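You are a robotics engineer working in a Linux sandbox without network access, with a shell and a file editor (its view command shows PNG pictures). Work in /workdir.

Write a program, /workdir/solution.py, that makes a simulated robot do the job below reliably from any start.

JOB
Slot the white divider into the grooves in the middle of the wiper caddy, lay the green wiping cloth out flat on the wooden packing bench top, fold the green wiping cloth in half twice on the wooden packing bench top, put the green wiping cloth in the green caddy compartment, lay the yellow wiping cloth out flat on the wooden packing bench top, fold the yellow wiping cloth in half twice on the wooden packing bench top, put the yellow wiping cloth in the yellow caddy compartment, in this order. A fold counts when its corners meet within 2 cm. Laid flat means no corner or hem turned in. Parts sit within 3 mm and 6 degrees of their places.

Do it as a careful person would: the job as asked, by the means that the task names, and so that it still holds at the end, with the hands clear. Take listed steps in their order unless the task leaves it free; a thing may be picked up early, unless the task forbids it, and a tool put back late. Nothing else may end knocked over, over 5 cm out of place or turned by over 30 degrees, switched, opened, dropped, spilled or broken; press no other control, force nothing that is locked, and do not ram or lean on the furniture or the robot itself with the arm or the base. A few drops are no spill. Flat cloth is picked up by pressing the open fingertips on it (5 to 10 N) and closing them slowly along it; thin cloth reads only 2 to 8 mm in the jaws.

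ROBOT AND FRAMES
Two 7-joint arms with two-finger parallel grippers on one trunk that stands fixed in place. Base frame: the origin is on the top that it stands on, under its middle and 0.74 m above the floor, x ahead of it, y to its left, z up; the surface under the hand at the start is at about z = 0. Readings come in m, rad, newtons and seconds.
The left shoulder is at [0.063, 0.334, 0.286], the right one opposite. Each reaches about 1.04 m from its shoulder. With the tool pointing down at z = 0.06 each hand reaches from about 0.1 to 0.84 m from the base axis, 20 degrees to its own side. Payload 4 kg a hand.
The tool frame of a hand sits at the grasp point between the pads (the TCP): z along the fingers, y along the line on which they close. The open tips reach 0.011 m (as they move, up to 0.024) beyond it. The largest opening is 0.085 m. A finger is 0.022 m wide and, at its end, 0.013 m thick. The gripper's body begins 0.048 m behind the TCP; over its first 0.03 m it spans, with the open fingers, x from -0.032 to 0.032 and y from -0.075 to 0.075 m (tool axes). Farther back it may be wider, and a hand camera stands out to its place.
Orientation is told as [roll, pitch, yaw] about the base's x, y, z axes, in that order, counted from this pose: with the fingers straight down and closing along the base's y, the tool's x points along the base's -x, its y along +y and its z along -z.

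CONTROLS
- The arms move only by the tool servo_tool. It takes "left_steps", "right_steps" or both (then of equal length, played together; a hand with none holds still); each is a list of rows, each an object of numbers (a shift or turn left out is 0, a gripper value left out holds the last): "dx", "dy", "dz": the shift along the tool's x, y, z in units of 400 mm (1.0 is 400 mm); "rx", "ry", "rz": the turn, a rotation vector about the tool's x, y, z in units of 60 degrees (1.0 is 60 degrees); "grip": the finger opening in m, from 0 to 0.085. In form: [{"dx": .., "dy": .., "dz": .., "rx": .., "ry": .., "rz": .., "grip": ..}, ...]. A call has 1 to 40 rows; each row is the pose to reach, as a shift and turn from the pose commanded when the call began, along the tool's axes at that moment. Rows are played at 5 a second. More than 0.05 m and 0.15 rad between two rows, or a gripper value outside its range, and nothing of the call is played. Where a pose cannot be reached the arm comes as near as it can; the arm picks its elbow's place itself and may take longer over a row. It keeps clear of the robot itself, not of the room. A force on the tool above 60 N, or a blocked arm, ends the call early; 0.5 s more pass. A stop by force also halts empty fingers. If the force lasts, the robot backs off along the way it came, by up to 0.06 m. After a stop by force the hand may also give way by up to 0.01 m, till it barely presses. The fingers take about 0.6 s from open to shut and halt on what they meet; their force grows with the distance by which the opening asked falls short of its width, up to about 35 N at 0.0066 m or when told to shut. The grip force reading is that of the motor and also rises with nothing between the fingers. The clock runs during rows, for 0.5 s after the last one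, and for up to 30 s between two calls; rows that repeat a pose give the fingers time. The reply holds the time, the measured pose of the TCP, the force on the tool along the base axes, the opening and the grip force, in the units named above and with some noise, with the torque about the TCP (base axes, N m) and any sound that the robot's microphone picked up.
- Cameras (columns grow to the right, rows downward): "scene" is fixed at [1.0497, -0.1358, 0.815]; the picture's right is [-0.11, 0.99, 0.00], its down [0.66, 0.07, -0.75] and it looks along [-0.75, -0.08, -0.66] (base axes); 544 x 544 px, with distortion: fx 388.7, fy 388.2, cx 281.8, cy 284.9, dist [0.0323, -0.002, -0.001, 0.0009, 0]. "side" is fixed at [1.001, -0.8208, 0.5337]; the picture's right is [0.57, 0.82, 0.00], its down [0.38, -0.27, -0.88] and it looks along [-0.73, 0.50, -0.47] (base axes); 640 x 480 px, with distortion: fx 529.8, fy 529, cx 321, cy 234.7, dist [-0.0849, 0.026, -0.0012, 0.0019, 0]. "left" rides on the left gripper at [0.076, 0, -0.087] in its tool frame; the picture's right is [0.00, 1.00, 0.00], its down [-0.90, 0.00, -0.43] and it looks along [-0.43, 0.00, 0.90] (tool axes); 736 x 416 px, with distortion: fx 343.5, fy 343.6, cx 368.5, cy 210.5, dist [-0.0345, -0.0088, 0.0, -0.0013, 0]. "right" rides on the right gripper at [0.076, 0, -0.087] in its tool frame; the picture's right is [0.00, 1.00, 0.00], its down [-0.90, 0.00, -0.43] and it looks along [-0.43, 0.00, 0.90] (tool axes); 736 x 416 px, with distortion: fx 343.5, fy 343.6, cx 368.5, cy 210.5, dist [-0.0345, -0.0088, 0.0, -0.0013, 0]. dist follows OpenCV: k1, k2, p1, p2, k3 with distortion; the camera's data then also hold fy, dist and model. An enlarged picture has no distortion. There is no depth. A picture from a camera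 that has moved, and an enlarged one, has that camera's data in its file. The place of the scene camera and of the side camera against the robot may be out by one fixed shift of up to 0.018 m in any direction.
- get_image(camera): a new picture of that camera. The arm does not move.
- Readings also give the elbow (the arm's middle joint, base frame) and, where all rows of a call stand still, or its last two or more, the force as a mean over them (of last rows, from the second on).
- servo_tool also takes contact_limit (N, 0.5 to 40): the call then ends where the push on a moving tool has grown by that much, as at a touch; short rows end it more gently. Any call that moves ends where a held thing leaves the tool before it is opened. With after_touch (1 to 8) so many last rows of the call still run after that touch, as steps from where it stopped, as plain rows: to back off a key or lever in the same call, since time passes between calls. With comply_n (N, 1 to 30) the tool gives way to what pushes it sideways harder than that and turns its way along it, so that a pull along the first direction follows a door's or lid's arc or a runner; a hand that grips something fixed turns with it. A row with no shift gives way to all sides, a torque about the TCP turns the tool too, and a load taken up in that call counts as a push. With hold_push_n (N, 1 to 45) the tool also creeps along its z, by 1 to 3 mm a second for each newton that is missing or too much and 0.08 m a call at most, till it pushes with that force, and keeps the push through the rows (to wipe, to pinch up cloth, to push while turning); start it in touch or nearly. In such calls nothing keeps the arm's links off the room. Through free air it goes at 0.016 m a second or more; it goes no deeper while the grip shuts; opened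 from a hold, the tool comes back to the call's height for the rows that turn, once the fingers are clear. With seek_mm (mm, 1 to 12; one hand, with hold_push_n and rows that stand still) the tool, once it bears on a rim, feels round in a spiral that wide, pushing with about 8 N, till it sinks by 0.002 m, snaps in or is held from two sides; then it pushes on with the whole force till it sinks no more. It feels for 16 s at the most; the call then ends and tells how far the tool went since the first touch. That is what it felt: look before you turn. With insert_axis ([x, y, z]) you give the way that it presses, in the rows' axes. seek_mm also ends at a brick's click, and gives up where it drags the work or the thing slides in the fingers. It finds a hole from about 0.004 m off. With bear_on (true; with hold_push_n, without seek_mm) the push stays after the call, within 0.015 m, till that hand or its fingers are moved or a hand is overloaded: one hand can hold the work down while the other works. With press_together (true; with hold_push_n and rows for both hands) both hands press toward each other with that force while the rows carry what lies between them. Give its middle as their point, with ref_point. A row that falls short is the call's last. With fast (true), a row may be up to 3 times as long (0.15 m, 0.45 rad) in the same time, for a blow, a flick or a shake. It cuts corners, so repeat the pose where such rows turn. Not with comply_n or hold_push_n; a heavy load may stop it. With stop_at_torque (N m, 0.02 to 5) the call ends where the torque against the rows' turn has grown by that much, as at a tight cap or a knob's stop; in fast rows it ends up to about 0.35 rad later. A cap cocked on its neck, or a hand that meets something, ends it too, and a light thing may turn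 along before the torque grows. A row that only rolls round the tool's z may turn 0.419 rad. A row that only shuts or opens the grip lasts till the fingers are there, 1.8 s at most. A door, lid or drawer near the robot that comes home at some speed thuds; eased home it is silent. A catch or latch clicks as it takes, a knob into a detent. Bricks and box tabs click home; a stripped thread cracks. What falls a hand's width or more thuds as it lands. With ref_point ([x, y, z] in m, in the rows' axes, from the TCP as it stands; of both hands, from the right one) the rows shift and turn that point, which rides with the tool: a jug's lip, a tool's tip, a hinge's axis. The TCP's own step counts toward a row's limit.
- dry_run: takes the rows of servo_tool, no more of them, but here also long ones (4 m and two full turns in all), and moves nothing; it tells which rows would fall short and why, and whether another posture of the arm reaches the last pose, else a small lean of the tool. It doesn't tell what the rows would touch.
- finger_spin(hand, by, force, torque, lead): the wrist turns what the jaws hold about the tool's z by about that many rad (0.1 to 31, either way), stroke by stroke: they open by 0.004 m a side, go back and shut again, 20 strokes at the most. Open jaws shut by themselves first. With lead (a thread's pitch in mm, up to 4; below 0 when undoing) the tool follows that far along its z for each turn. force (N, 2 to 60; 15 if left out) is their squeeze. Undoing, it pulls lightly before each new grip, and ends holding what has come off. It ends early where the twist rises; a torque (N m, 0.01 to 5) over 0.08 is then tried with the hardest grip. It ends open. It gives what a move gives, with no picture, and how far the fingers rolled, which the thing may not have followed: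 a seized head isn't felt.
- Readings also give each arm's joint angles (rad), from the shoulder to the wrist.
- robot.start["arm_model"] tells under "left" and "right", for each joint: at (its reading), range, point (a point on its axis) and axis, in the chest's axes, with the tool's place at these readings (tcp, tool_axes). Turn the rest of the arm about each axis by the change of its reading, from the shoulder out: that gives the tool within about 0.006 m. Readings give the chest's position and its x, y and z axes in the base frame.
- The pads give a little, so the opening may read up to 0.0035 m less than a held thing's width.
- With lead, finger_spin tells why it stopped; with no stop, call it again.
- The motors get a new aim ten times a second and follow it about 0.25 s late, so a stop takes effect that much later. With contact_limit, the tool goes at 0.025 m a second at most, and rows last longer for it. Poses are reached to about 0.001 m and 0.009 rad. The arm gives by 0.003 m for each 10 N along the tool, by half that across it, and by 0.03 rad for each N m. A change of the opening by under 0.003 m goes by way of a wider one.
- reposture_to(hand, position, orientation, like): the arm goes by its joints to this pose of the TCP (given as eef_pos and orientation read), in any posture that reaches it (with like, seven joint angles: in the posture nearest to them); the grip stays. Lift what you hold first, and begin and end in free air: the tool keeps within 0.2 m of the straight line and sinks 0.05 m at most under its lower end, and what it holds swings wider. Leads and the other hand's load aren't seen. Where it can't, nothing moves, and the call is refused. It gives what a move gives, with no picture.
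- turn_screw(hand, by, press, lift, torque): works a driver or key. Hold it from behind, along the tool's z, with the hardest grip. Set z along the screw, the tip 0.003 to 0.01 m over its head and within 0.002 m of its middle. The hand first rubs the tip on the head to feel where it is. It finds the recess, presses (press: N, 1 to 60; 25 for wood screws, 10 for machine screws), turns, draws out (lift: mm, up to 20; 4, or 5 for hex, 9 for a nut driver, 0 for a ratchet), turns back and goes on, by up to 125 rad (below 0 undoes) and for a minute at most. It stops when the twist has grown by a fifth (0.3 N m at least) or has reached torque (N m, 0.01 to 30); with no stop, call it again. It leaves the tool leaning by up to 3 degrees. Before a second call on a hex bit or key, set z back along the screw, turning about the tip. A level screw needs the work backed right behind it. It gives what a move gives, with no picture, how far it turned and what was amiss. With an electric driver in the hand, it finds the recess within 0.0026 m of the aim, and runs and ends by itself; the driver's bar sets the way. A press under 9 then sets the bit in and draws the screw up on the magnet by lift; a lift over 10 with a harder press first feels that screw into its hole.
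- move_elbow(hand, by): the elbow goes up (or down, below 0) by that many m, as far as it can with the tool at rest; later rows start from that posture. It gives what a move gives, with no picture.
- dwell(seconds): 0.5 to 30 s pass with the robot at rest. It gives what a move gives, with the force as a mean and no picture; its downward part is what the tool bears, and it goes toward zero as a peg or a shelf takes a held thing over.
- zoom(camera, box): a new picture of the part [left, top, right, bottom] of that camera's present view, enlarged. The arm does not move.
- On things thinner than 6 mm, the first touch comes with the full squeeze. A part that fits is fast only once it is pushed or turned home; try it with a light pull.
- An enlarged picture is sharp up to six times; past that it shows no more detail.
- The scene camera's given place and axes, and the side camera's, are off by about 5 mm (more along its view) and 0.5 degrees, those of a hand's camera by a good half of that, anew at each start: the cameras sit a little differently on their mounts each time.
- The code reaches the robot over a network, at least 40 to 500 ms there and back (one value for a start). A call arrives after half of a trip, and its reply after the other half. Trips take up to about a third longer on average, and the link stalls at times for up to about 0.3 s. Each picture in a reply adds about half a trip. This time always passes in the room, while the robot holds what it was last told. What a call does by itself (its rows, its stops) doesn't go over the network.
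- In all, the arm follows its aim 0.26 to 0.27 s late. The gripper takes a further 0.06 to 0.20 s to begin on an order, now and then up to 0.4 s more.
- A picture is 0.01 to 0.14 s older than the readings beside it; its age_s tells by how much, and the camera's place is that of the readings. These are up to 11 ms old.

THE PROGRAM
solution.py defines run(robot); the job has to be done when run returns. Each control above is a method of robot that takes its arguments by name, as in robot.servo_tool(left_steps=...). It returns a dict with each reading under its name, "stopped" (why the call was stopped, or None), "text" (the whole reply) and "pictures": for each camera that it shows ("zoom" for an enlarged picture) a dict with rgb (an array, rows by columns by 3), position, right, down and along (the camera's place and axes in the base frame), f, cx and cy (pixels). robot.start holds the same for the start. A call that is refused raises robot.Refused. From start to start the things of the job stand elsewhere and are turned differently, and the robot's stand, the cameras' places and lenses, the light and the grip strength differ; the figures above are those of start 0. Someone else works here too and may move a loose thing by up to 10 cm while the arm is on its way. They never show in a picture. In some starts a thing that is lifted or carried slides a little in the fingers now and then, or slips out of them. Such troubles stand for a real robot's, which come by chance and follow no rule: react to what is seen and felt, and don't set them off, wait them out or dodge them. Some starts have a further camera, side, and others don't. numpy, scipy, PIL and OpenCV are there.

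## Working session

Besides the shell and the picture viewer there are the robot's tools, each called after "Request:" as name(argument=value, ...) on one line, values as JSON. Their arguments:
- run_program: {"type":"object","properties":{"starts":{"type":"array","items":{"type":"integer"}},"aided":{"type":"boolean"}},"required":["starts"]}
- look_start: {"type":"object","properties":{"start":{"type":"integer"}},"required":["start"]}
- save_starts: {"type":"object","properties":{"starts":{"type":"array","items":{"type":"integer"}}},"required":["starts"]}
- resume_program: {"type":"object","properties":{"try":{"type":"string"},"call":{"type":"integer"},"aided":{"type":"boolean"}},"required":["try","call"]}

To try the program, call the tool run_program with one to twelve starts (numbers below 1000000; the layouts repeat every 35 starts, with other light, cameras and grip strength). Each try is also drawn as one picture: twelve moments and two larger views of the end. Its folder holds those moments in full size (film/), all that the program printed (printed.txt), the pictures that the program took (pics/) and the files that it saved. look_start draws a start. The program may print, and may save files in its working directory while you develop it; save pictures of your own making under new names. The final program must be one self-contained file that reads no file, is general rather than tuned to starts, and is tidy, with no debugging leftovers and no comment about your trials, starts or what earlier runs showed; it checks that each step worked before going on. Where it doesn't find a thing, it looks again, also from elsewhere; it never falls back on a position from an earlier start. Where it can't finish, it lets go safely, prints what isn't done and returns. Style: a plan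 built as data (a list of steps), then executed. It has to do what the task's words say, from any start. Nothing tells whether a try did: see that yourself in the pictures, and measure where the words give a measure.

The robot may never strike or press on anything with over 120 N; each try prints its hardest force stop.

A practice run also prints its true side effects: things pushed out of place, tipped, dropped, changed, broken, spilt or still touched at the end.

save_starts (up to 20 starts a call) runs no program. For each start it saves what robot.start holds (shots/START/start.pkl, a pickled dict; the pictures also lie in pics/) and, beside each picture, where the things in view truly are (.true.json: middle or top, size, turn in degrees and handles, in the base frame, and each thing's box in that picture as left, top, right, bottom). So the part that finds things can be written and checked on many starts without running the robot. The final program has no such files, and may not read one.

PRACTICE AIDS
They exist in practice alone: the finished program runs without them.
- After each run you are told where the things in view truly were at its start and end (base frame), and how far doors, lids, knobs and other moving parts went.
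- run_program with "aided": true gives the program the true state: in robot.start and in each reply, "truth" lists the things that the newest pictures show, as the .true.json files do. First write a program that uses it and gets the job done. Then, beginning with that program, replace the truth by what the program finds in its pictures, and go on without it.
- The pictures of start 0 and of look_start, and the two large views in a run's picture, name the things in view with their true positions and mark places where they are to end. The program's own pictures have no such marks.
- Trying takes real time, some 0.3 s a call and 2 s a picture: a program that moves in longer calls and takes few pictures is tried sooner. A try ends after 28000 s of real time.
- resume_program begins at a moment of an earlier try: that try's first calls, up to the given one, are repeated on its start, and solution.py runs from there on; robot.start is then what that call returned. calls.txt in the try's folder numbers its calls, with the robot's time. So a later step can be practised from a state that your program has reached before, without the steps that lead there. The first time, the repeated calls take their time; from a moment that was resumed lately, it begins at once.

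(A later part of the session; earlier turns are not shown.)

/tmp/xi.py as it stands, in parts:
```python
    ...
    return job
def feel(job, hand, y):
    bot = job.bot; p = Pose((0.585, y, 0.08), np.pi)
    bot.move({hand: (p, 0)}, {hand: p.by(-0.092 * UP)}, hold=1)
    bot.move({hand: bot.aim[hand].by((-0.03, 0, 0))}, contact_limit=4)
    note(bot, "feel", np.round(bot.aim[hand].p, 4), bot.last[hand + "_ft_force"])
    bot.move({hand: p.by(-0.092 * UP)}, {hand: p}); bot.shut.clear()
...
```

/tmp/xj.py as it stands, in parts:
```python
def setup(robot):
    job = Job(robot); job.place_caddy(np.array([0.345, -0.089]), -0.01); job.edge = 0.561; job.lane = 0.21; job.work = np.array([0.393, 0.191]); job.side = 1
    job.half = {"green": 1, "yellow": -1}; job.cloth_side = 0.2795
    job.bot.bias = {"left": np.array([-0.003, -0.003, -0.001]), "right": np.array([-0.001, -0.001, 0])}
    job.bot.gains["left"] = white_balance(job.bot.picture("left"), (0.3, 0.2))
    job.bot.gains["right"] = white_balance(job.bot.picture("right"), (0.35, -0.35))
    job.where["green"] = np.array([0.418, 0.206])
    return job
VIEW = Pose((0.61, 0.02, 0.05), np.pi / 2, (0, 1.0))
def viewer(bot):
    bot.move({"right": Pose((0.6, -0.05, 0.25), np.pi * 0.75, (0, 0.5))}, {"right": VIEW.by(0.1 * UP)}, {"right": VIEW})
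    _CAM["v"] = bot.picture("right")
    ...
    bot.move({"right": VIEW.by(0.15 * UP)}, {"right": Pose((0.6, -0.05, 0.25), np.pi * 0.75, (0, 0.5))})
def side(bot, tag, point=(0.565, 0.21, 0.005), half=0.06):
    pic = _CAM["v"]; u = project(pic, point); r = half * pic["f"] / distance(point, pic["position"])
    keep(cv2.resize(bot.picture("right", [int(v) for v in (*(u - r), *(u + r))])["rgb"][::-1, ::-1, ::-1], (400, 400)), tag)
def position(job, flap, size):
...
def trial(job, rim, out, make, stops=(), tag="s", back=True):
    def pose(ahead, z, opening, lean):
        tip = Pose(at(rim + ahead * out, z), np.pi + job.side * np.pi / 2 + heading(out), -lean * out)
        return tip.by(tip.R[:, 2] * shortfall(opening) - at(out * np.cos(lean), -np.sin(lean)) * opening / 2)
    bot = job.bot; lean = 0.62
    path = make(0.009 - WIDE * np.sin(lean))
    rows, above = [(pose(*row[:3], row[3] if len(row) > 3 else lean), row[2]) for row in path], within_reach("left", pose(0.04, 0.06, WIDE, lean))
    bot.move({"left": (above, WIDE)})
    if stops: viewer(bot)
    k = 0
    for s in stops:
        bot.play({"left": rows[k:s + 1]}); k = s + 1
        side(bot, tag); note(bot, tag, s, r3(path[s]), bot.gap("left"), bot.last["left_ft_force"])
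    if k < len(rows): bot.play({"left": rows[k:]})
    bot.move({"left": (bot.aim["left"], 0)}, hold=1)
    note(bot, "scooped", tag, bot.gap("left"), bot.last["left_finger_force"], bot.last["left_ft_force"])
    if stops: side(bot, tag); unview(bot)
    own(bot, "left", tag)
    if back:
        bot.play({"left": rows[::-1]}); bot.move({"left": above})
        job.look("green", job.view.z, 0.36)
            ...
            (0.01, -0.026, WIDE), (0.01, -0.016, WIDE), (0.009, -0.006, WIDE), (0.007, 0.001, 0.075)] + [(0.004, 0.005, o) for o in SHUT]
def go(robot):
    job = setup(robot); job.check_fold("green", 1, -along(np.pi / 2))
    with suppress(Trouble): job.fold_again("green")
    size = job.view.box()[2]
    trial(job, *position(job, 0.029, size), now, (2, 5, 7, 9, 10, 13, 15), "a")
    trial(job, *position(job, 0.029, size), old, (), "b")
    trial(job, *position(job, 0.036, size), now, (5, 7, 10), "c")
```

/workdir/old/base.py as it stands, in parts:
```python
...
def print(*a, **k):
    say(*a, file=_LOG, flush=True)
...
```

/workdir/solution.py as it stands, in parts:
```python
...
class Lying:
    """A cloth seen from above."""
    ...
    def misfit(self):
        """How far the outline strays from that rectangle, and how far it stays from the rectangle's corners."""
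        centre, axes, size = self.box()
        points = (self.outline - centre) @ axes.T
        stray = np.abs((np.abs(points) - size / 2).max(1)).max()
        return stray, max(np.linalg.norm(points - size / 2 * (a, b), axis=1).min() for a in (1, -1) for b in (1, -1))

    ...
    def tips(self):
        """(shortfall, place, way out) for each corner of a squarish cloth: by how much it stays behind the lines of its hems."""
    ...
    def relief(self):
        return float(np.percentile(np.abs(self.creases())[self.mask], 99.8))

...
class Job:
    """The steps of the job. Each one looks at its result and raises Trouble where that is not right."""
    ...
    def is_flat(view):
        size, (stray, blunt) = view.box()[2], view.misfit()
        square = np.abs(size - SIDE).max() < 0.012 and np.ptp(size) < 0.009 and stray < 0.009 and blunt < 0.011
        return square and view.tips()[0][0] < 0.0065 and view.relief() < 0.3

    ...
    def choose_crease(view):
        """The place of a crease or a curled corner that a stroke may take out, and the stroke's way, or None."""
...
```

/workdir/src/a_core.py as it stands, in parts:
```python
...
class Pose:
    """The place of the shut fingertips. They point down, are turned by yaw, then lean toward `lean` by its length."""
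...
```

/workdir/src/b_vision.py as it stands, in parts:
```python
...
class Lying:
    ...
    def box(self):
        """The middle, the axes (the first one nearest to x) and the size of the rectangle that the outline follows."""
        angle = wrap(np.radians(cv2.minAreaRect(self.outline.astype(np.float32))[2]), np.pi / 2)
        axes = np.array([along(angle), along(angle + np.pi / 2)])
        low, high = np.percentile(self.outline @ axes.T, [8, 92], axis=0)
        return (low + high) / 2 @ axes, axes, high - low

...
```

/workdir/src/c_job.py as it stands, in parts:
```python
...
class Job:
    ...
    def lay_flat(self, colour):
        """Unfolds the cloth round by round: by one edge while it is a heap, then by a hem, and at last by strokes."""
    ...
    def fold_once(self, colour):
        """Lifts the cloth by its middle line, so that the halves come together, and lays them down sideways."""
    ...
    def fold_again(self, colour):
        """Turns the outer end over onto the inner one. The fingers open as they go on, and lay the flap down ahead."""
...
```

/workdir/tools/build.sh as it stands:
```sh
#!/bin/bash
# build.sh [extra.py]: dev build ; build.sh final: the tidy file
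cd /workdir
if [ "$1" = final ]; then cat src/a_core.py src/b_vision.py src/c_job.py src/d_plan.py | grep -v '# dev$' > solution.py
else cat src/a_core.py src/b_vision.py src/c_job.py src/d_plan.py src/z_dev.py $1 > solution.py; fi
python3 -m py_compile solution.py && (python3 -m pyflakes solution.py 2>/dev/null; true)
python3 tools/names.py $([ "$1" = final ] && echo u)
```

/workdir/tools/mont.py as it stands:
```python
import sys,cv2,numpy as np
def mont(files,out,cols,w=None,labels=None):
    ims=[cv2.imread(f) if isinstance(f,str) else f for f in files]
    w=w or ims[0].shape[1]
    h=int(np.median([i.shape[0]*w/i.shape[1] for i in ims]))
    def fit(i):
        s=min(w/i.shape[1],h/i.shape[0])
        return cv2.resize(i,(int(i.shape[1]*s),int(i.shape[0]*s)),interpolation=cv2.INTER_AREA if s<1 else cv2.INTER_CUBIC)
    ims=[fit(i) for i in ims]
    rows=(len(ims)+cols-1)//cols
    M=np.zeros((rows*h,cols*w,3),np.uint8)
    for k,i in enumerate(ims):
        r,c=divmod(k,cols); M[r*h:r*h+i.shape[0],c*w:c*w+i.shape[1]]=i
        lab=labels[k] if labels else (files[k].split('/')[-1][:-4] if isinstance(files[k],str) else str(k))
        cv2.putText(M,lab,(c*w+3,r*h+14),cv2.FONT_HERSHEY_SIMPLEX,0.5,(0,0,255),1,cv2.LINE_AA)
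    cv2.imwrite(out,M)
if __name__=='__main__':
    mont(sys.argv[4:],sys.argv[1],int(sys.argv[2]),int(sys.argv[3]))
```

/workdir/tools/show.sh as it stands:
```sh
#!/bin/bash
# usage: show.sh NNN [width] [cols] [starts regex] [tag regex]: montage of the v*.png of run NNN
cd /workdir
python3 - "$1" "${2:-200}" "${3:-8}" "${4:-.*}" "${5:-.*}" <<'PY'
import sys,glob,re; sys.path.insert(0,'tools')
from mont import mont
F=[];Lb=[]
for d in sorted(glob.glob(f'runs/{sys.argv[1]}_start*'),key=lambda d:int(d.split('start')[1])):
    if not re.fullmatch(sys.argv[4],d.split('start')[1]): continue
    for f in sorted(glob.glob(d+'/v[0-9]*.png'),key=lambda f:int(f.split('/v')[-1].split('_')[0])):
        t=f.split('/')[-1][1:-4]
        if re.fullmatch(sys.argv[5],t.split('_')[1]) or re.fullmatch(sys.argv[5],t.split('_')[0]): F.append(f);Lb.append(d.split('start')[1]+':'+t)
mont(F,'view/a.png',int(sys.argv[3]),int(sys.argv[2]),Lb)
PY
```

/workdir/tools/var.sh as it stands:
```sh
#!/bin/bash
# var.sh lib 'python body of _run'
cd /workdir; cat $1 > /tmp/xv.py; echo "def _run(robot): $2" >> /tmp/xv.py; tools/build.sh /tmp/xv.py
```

View /workdir/view/a.png

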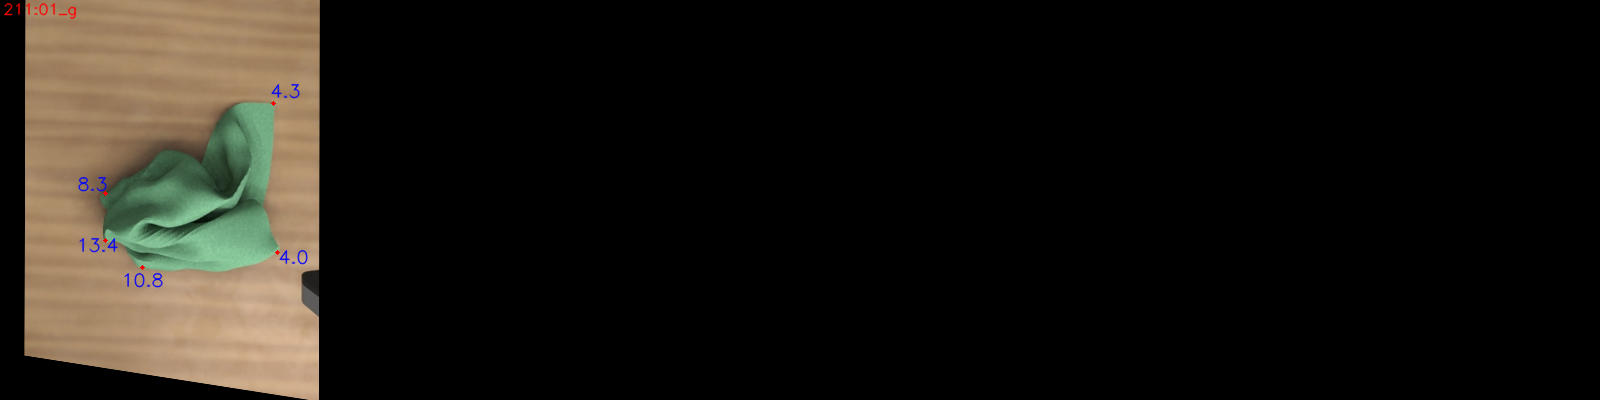

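```bash
cd /workdir; python3 - <<'EOF'
s=open('/tmp/xj.py').read()
xi=open('/tmp/xi.py').read()
s=xi[:xi.index('def feel')]+s[s.index('VIEW ='):]
s=s.replace('Pose((0.61, 0.02, 0.05)','Pose((0.6, -0.1, 0.04)').replace('(0.6, -0.05, 0.25)','(0.6, -0.2, 0.25)').replace('point=(0.565, 0.21, 0.005)','point=(0.565, 0.09, 0.005)').replace('lean = 0.62','lean = 0.54')
s=s[:s.index('def go(')]+'''def go(robot):
    job = setup(robot); job.lay_flat("green")
    with suppress(Trouble): job.fold_once("green")
    with suppress(Trouble): job.fold_again("green")
    size = job.view.box()[2]
    trial(job, *position(job, 0.022, size), now, (2, 5, 7, 9, 10, 13, 15), "a")
    trial(job, *position(job, 0.029, size), now, (5, 7, 9, 10, 13, 15), "b", back=False)
'''
open('/tmp/xk.py','w').write(s)
EOF
tools/var.sh /tmp/xk.py 'go(robot)'
```

```text
undefined set() set()
```

Request:
resume_program(try="048_start8", call=43)

```text
start 8: the program ran to its end; ended at 271 s after 96 calls; force stops 0; side effects: wc green is still touched; picture: runs/112_start8/film.png
truly, at the start (base frame, m): white divider middle [0.415, 0.525, 0.018], turned 48.0 degrees; green wiping cloth middle [0.404, -0.317, 0.016]; wooden packing bench top top [0.17, 0.175, 0.0], turned -90.0 degrees; green caddy compartment top [0.44, 0.315, 0.004], turned 90.0 degrees; yellow wiping cloth middle [0.132, -0.185, 0.021]; yellow caddy compartment top [0.25, 0.315, 0.004], turned 90.0 degrees; wiper caddy middle [0.345, 0.315, 0.02], turned 90.0 degrees
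truly, at the end (base frame, m): white divider middle [0.415, 0.525, 0.018], turned 48.0 degrees; green wiping cloth middle [0.528, 0.086, 0.006]; wooden packing bench top top [0.17, 0.175, 0.0], turned -90.0 degrees; green caddy compartment top [0.44, 0.315, 0.004], turned 90.0 degrees; yellow wiping cloth middle [0.132, -0.185, 0.021]; yellow caddy compartment top [0.25, 0.315, 0.004], turned 90.0 degrees; loose chain link middle [0.403, 0.0, -0.193], turned 94.0 degrees; white crossbar middle [0.402, 0.185, -0.199], turned 93.0 degrees; white crossbar middle [0.402, 0.237, -0.199], turned 86.0 degrees; wiper caddy middle [0.345, 0.315, 0.02], turned 90.0 degrees; white crossbar middle [0.402, 0.289, -0.199], turned 90.0 degrees; white crossbar middle [0.402, 0.341, -0.199], turned 93.0 degrees; white crossbar middle [0.402, 0.393, -0.199], turned 86.0 degrees; chain kit board middle [0.31, 0.315, -0.215], turned 90.0 degrees
truly, parts that move: blue sample box left side turns from 90 (shut) to 0 (open) degrees: 0 at the start, 0 to 0 on the way, 0 at the end; blue sample box inner wall turns from 90 (shut) to 0 (open) degrees: 0 at the start, 0 to 0 on the way, 0 at the end
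```

```bash
cd /workdir; cut -c1-150 runs/112_start8/log.txt | tail -36; tools/show.sh 112 320 5 '.*' '(a|b|fine)'
```

```text
[109] IRON right [-0.996, -0.085] 0.08
[117] spread [(-0.01, 5.6)]
[121] look 2 g area 0.985 at [0.341, 0.042] flaws [1.1, 1.5, 1.5, 1.7] hems [2.2] box [0.271, 0.273] misfit [0.004, 0.005] relief 0.08
[121] FLAT
[131] pinch [('l', [0.466, 0.048, 0.002], [0.004, 0.004], 0.0025), ('r', [0.219, 0.034, 0.002], [-0.0, 0.003], 0.0022)]
[146] look 3 g area 0.515 at [0.424, 0.088] flaws [1.5, 2.1, 2.2, 2.6] hems [2.7] box [0.278, 0.138] misfit [0.005, 0.004] relief 0.10
[146] FOLD 1 extra [0.006, 0.002] overhang 0.006 gap 0.009 misfit [0.005, 0.004] relief 0.098
[146] EDGE 0.567 0.567 off [-0.027, -0.002] 0.0 droop 0.0
[158] look 4 g area 0.510 at [0.449, 0.09] flaws [1.9, 1.9, 2.0, 2.4] hems [3.1] box [0.274, 0.138] misfit [0.007, 0.003] relief 0.13
[158] EDGE 0.568 0.567 off [-0.001, -0.001] 0.0 droop 0.004
[169] scooped 0.0029 32.8 [-0.4, -0.8, 4.7] lean 0.54
[174] placed 0.0029 0.119 [0.451, 0.089] 0.0
[183] look 6 g area 0.258 at [0.381, 0.09] flaws [1.6, 1.8, 2.0, 2.9] hems [6.4] box [0.14, 0.138] misfit [0.003, 0.005] relief 0.12
[183] FOLD 2 extra [0.004, 0.002] overhang 0.005 gap 0.0 misfit [0.003, 0.005] relief 0.115
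[183] EDGE 0.567 off [-0.138, 0.0] droop 0.0
[197] look 9 g area 0.258 at [0.519, 0.09] flaws [1.5, 2.0, 2.4, 2.9] hems [6.4] box [0.14, 0.138] misfit [0.003, 0.005] relief 0.12
[197] EDGE 0.568 off [-0.001, -0.0] droop 0.0
[209] a 2 [0.022, -0.035, 0.085] 0.0853 [0.2, 0.7, 0.4]
[211] a 5 [0.004, -0.035, 0.085] 0.0853 [-0.2, -0.3, -0.4]
[212] a 7 [0.012, -0.019, 0.085] 0.0853 [0.3, -0.6, 0.4]
[213] a 9 [0.008, -0.002, 0.085] 0.0853 [0.8, 0.3, 0.6]
[214] a 10 [0.005, 0.004, 0.075] 0.0753 [0.0, -0.1, -0.6]
[215] a 13 [0.003, 0.006, 0.04] 0.0404 [-0.2, -0.6, 0.0]
[216] a 15 [0.003, 0.006, 0.018] 0.0184 [-0.5, -0.5, -0.3]
[219] scooped a 0.0116 32.3 [0.4, 0.0, 0.0]
[234] look 20 g area 0.256 at [0.518, 0.089] flaws [1.5, 1.8, 2.1, 3.1] hems [6.5] box [0.139, 0.138] misfit [0.003, 0.004] relief 0.20
[234] EDGE 0.568 off [-0.009, -0.0] droop 0.001
[244] look 22 g area 0.254 at [0.525, 0.088] flaws [1.7, 1.8, 2.2, 3.0] hems [6.9] box [0.139, 0.137] misfit [0.003, 0.004] relief 0.19
[244] EDGE 0.568 off [-0.002, -0.001] droop 0.001
[259] b 5 [0.004, -0.035, 0.085] 0.0852 [0.3, -0.2, -0.2]
[260] b 7 [0.012, -0.019, 0.085] 0.0852 [0.7, 0.2, 0.1]
[261] b 9 [0.008, -0.002, 0.085] 0.0852 [-0.5, 0.4, 0.1]
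[262] b 10 [0.005, 0.004, 0.075] 0.075 [-0.3, 0.6, 0.0]
[264] b 13 [0.003, 0.006, 0.04] 0.0401 [0.5, 0.0, -0.4]
[265] b 15 [0.003, 0.006, 0.018] 0.0178 [-0.5, 0.4, -0.1]
[267] scooped b 0.0089 32.4 [-0.3, -0.2, 2.6]
```

View /workdir/view/a.png

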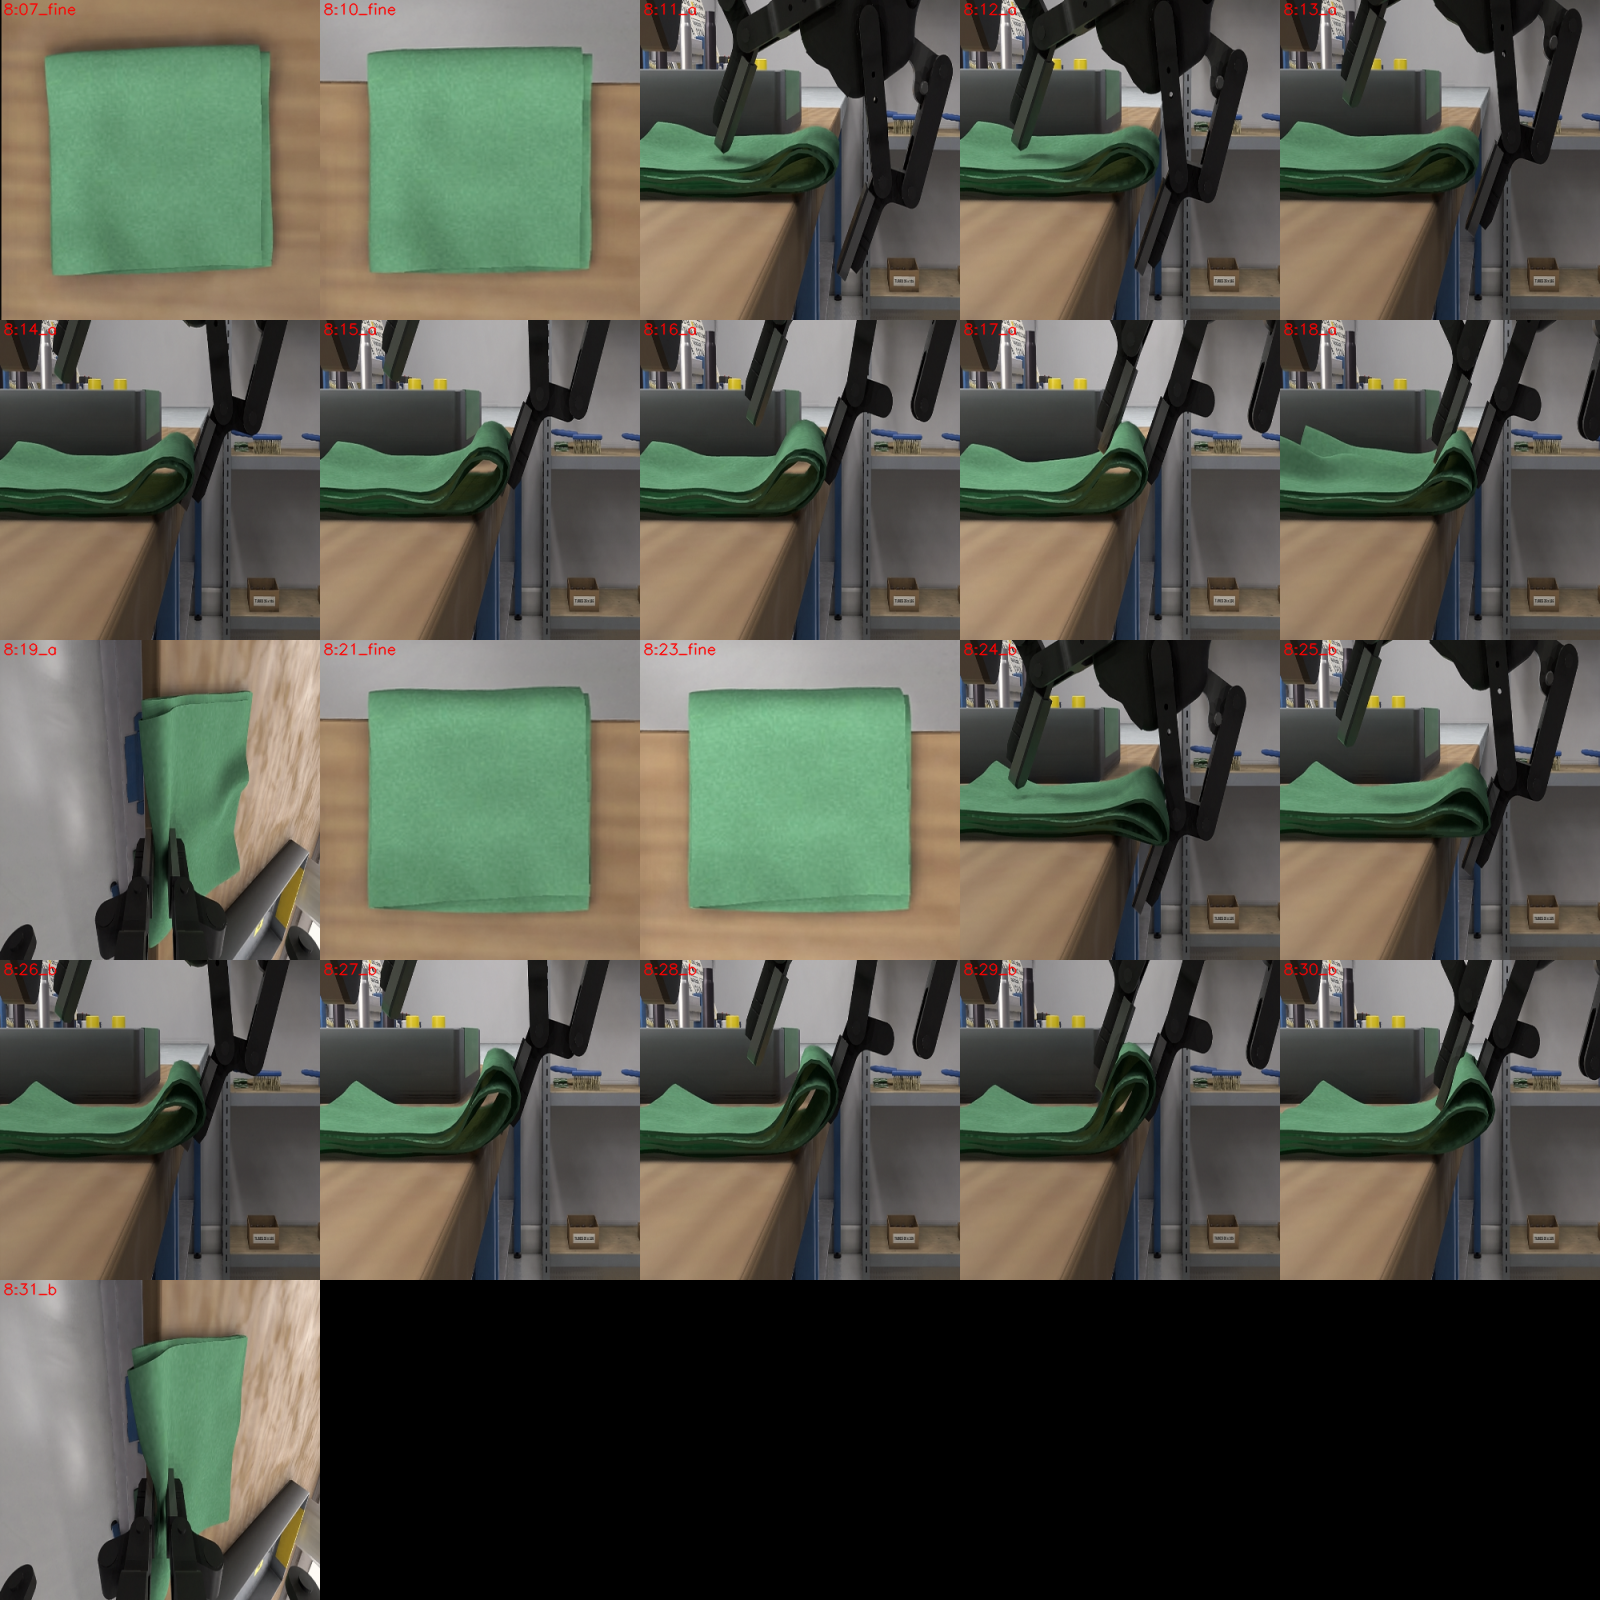

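```bash
cd /workdir; tools/show.sh 110 266 6 '210' '(0[2-9]|1[0-9]|2[0-7])'
```

```text
(no output)
```

View /workdir/view/a.png

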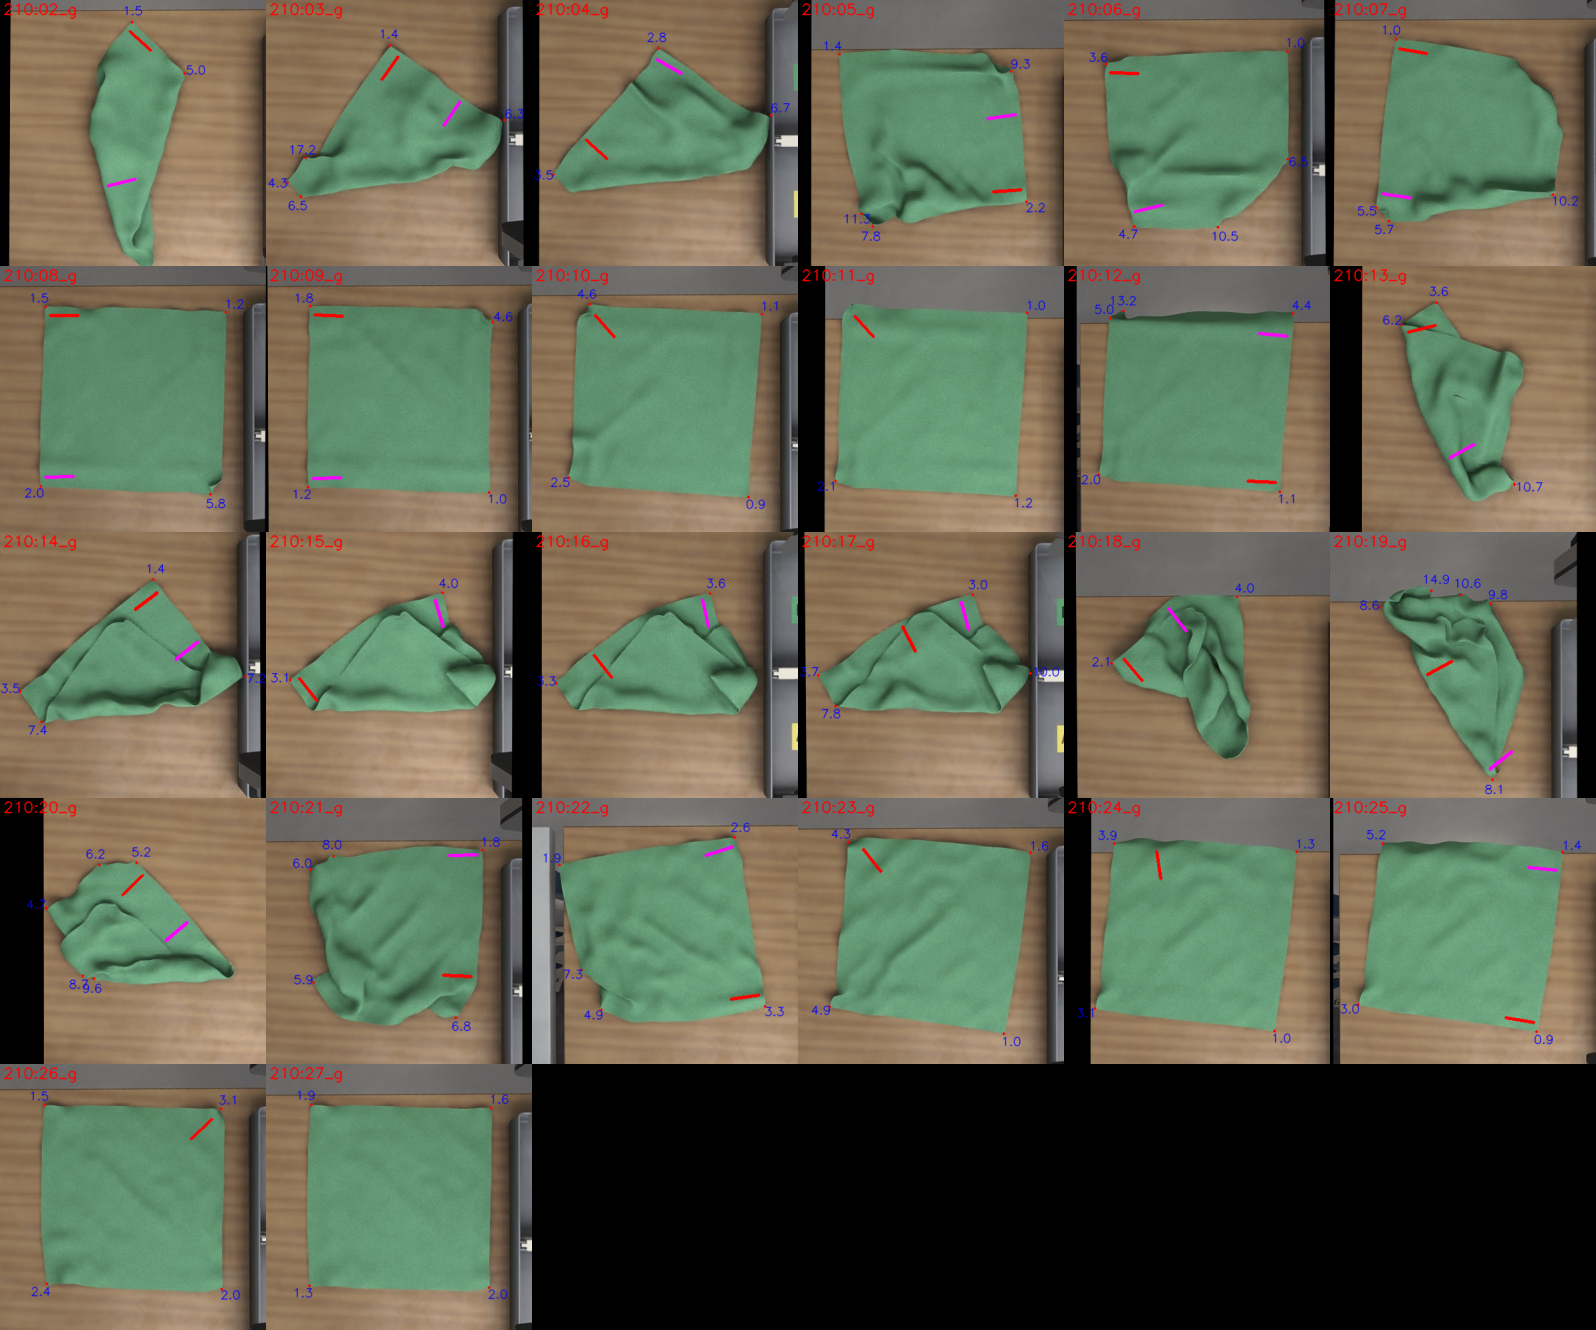

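```bash
cd /workdir; python3 - <<'EOF'
import cv2,glob,numpy as np
L={'211':[3,4,5,6,7,8,9,10,37,49,50,51,52,53],'213':[6,7,8,9,10,11,12,13,14,17,44,45,46,47],'224':[4,5,6,23,24,25,26,27]}
ims=[]
for s,ns in L.items():
    for n in ns:
        f=glob.glob(f'runs/110_start{s}/v{n:02d}_*.png')[0]
        im=cv2.resize(cv2.imread(f),(266,266),interpolation=cv2.INTER_AREA); cv2.putText(im,f'{s}:{n}',(5,15),0,0.5,(0,0,255),1); ims.append(im)
cv2.imwrite('view/a.png',np.vstack([np.hstack(ims[i:i+6]) for i in range(0,36,6)]))
EOF
```

```text
(no output)
```

View /workdir/view/a.png

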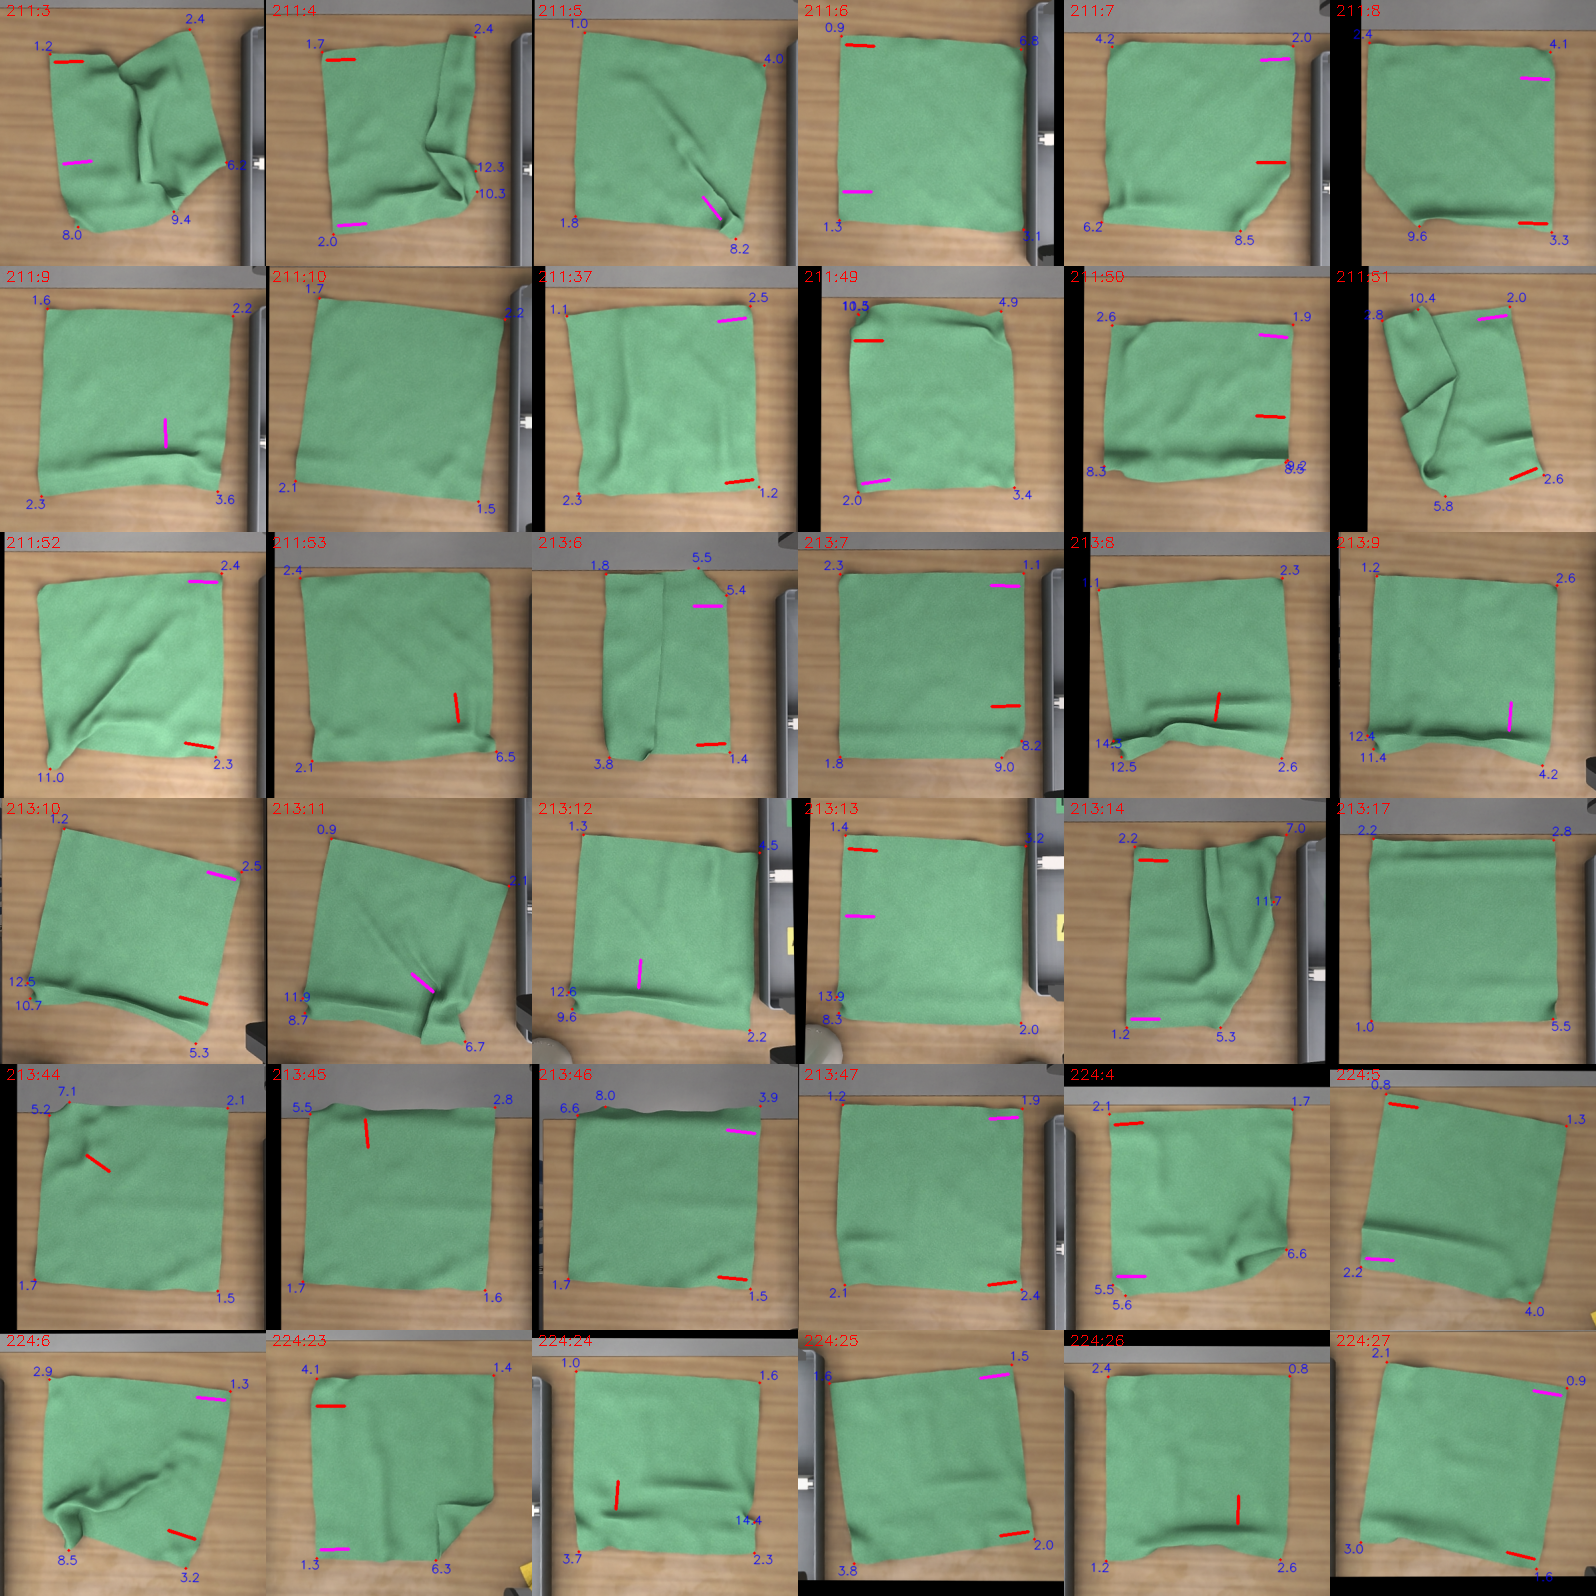

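```bash
cd /workdir; tools/show.sh 110 320 5 '(210|224)' 'fine'; cat > /tmp/t1.py <<'EOF'
import pickle,sys,glob
exec(open('solution.py').read().split('_LOG = open')[0])
def load(s,n):
    pic,colour,c,z=pickle.load(open(f'runs/110_start{s}/w{n:02d}.pkl','rb')); pic['rgb']=cv2.imdecode(pic['rgb'],1); return Lying(pic,colour,c,z)
r3=lambda x:np.round(np.array(x,float),3).tolist()
L={'210':[8,9,10,11,12,23,24,26,27],'211':[5,6,7,9,10,37,38,52,53],'213':[7,8,9,10,12,13,17,44,45,47,48],'224':[5,7,24,25,26,27,28,44]}
if __name__=='__main__':
  for s,ns in L.items():
    for n in ns:
        v=load(s,n); print(s,n,'area',r3(v.area/v.box()[2].prod()),'box',r3(v.box()[2]),'misfit',r3(v.misfit()),'tips',r3([t[0] for t in v.tips()[:2]]),'relief',r3(v.relief()),'flat',Job.is_flat(v),'crease',Job.choose_crease(v) is not None, 'c',r3(v.centre))
EOF
python3 /tmp/t1.py
```

```text
210 8 area 0.998 box [0.273, 0.272] misfit [0.009, 0.012] tips [0.01, 0.003] relief 0.15 flat False crease True c [0.396, 0.171]
210 9 area 0.998 box [0.274, 0.271] misfit [0.01, 0.014] tips [0.017, 0.003] relief 0.081 flat False crease False c [0.397, 0.184]
210 10 area 0.993 box [0.274, 0.272] misfit [0.011, 0.013] tips [0.008, 0.003] relief 0.185 flat False crease True c [0.41, 0.178]
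210 11 area 0.997 box [0.273, 0.274] misfit [0.006, 0.007] tips [0.012, 0.003] relief 0.124 flat False crease True c [0.446, 0.209]
210 12 area 0.982 box [0.262, 0.273] misfit [0.02, 0.016] tips [0.009, 0.004] relief 0.405 flat False crease True c [0.453, 0.22]
210 23 area 0.987 box [0.271, 0.27] misfit [0.012, 0.016] tips [0.011, 0.002] relief 0.199 flat False crease True c [0.413, 0.178]
210 24 area 0.988 box [0.271, 0.273] misfit [0.014, 0.017] tips [0.002, 0.001] relief 0.226 flat False crease True c [0.448, 0.21]
210 26 area 0.99 box [0.273, 0.272] misfit [0.01, 0.012] tips [0.008, 0.004] relief 0.139 flat False crease True c [0.405, 0.18]
210 27 area 0.999 box [0.273, 0.273] misfit [0.004, 0.006] tips [0.003, 0.003] relief 0.084 flat True crease False c [0.412, 0.171]
211 5 area 0.967 box [0.273, 0.274] misfit [0.017, 0.02] tips [0.016, 0.002] relief 0.421 flat False crease True c [0.4, 0.185]
211 6 area 0.99 box [0.282, 0.277] misfit [0.01, 0.012] tips [0.004, 0.002] relief 0.208 flat False crease False c [0.347, 0.147]
211 7 area 0.959 box [0.278, 0.278] misfit [0.035, 0.048] tips [0.005, 0.004] relief 0.262 flat False crease False c [0.421, 0.174]
211 9 area 0.979 box [0.271, 0.278] misfit [0.015, 0.012] tips [0.006, 0.005] relief 0.675 flat False crease True c [0.404, 0.171]
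211 10 area 0.997 box [0.28, 0.279] misfit [0.007, 0.007] tips [0.006, 0.005] relief 0.12 flat True crease False c [0.373, 0.164]
211 37 area 0.988 box [0.279, 0.271] misfit [0.011, 0.008] tips [0.007, 0.002] relief 0.208 flat False crease True c [0.403, 0.197]
211 38 area 0.999 box [0.28, 0.282] misfit [0.004, 0.005] tips [0.003, 0.001] relief 0.088 flat True crease False c [0.403, 0.188]
211 52 area 0.959 box [0.274, 0.274] misfit [0.024, 0.02] tips [0.013, 0.009] relief 0.417 flat False crease False c [0.401, 0.185]
211 53 area 0.986 box [0.279, 0.277] misfit [0.011, 0.013] tips [0.009, 0.004] relief 0.272 flat False crease True c [0.424, 0.192]
213 7 area 0.998 box [0.277, 0.276] misfit [0.015, 0.019] tips [0.007, 0.002] relief 0.125 flat False crease False c [0.395, 0.173]
213 8 area 0.968 box [0.258, 0.275] misfit [0.023, 0.016] tips [0.009, 0.006] relief 0.745 flat False crease True c [0.404, 0.215]
213 9 area 0.974 box [0.263, 0.274] misfit [0.017, 0.01] tips [0.007, 0.006] relief 0.594 flat False crease True c [0.353, 0.216]
213 10 area 0.974 box [0.259, 0.277] misfit [0.017, 0.011] tips [0.014, 0.007] relief 0.661 flat False crease True c [0.303, 0.202]
213 12 area 0.972 box [0.269, 0.273] misfit [0.012, 0.011] tips [0.007, 0.003] relief 0.441 flat False crease True c [0.263, 0.148]
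213 13 area 0.991 box [0.277, 0.274] misfit [0.008, 0.009] tips [0.002, 0.002] relief 0.14 flat True crease False c [0.243, 0.153]
213 17 area 1.0 box [0.272, 0.278] misfit [0.005, 0.005] tips [0.002, 0.001] relief 0.273 flat True crease True c [0.423, 0.19]
213 44 area 0.984 box [0.276, 0.274] misfit [0.017, 0.022] tips [0.003, 0.003] relief 0.243 flat False crease True c [0.441, 0.202]
213 45 area 0.991 box [0.272, 0.276] misfit [0.011, 0.013] tips [0.003, 0.002] relief 0.278 flat False crease True c [0.449, 0.215]
213 47 area 0.989 box [0.275, 0.275] misfit [0.011, 0.013] tips [0.004, 0.003] relief 0.184 flat False crease False c [0.416, 0.178]
213 48 area 1.0 box [0.276, 0.277] misfit [0.006, 0.007] tips [0.003, 0.002] relief 0.109 flat True crease False c [0.408, 0.187]
224 5 area 0.987 box [0.27, 0.277] misfit [0.008, 0.011] tips [0.004, 0.002] relief 0.358 flat False crease False c [0.404, 0.016]
224 7 area 0.999 box [0.276, 0.277] misfit [0.004, 0.005] tips [0.003, 0.003] relief 0.121 flat True crease False c [0.392, 0.066]
224 24 area 0.984 box [0.266, 0.275] misfit [0.012, 0.012] tips [0.004, 0.003] relief 0.397 flat False crease True c [0.409, 0.059]
224 25 area 0.996 box [0.273, 0.275] misfit [0.006, 0.007] tips [0.007, 0.004] relief 0.229 flat False crease True c [0.369, 0.069]
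224 26 area 0.974 box [0.273, 0.273] misfit [0.018, 0.01] tips [0.005, 0.003] relief 0.398 flat False crease True c [0.419, 0.045]
224 27 area 0.987 box [0.274, 0.275] misfit [0.014, 0.007] tips [0.004, 0.004] relief 0.22 flat False crease True c [0.372, 0.037]
224 28 area 1.002 box [0.278, 0.276] misfit [0.004, 0.006] tips [0.004, 0.002] relief 0.081 flat True crease False c [0.412, 0.046]
224 44 area 0.985 box [0.274, 0.275] misfit [0.008, 0.01] tips [0.003, 0.002] relief 0.189 flat True crease False c [0.413, 0.038]
```

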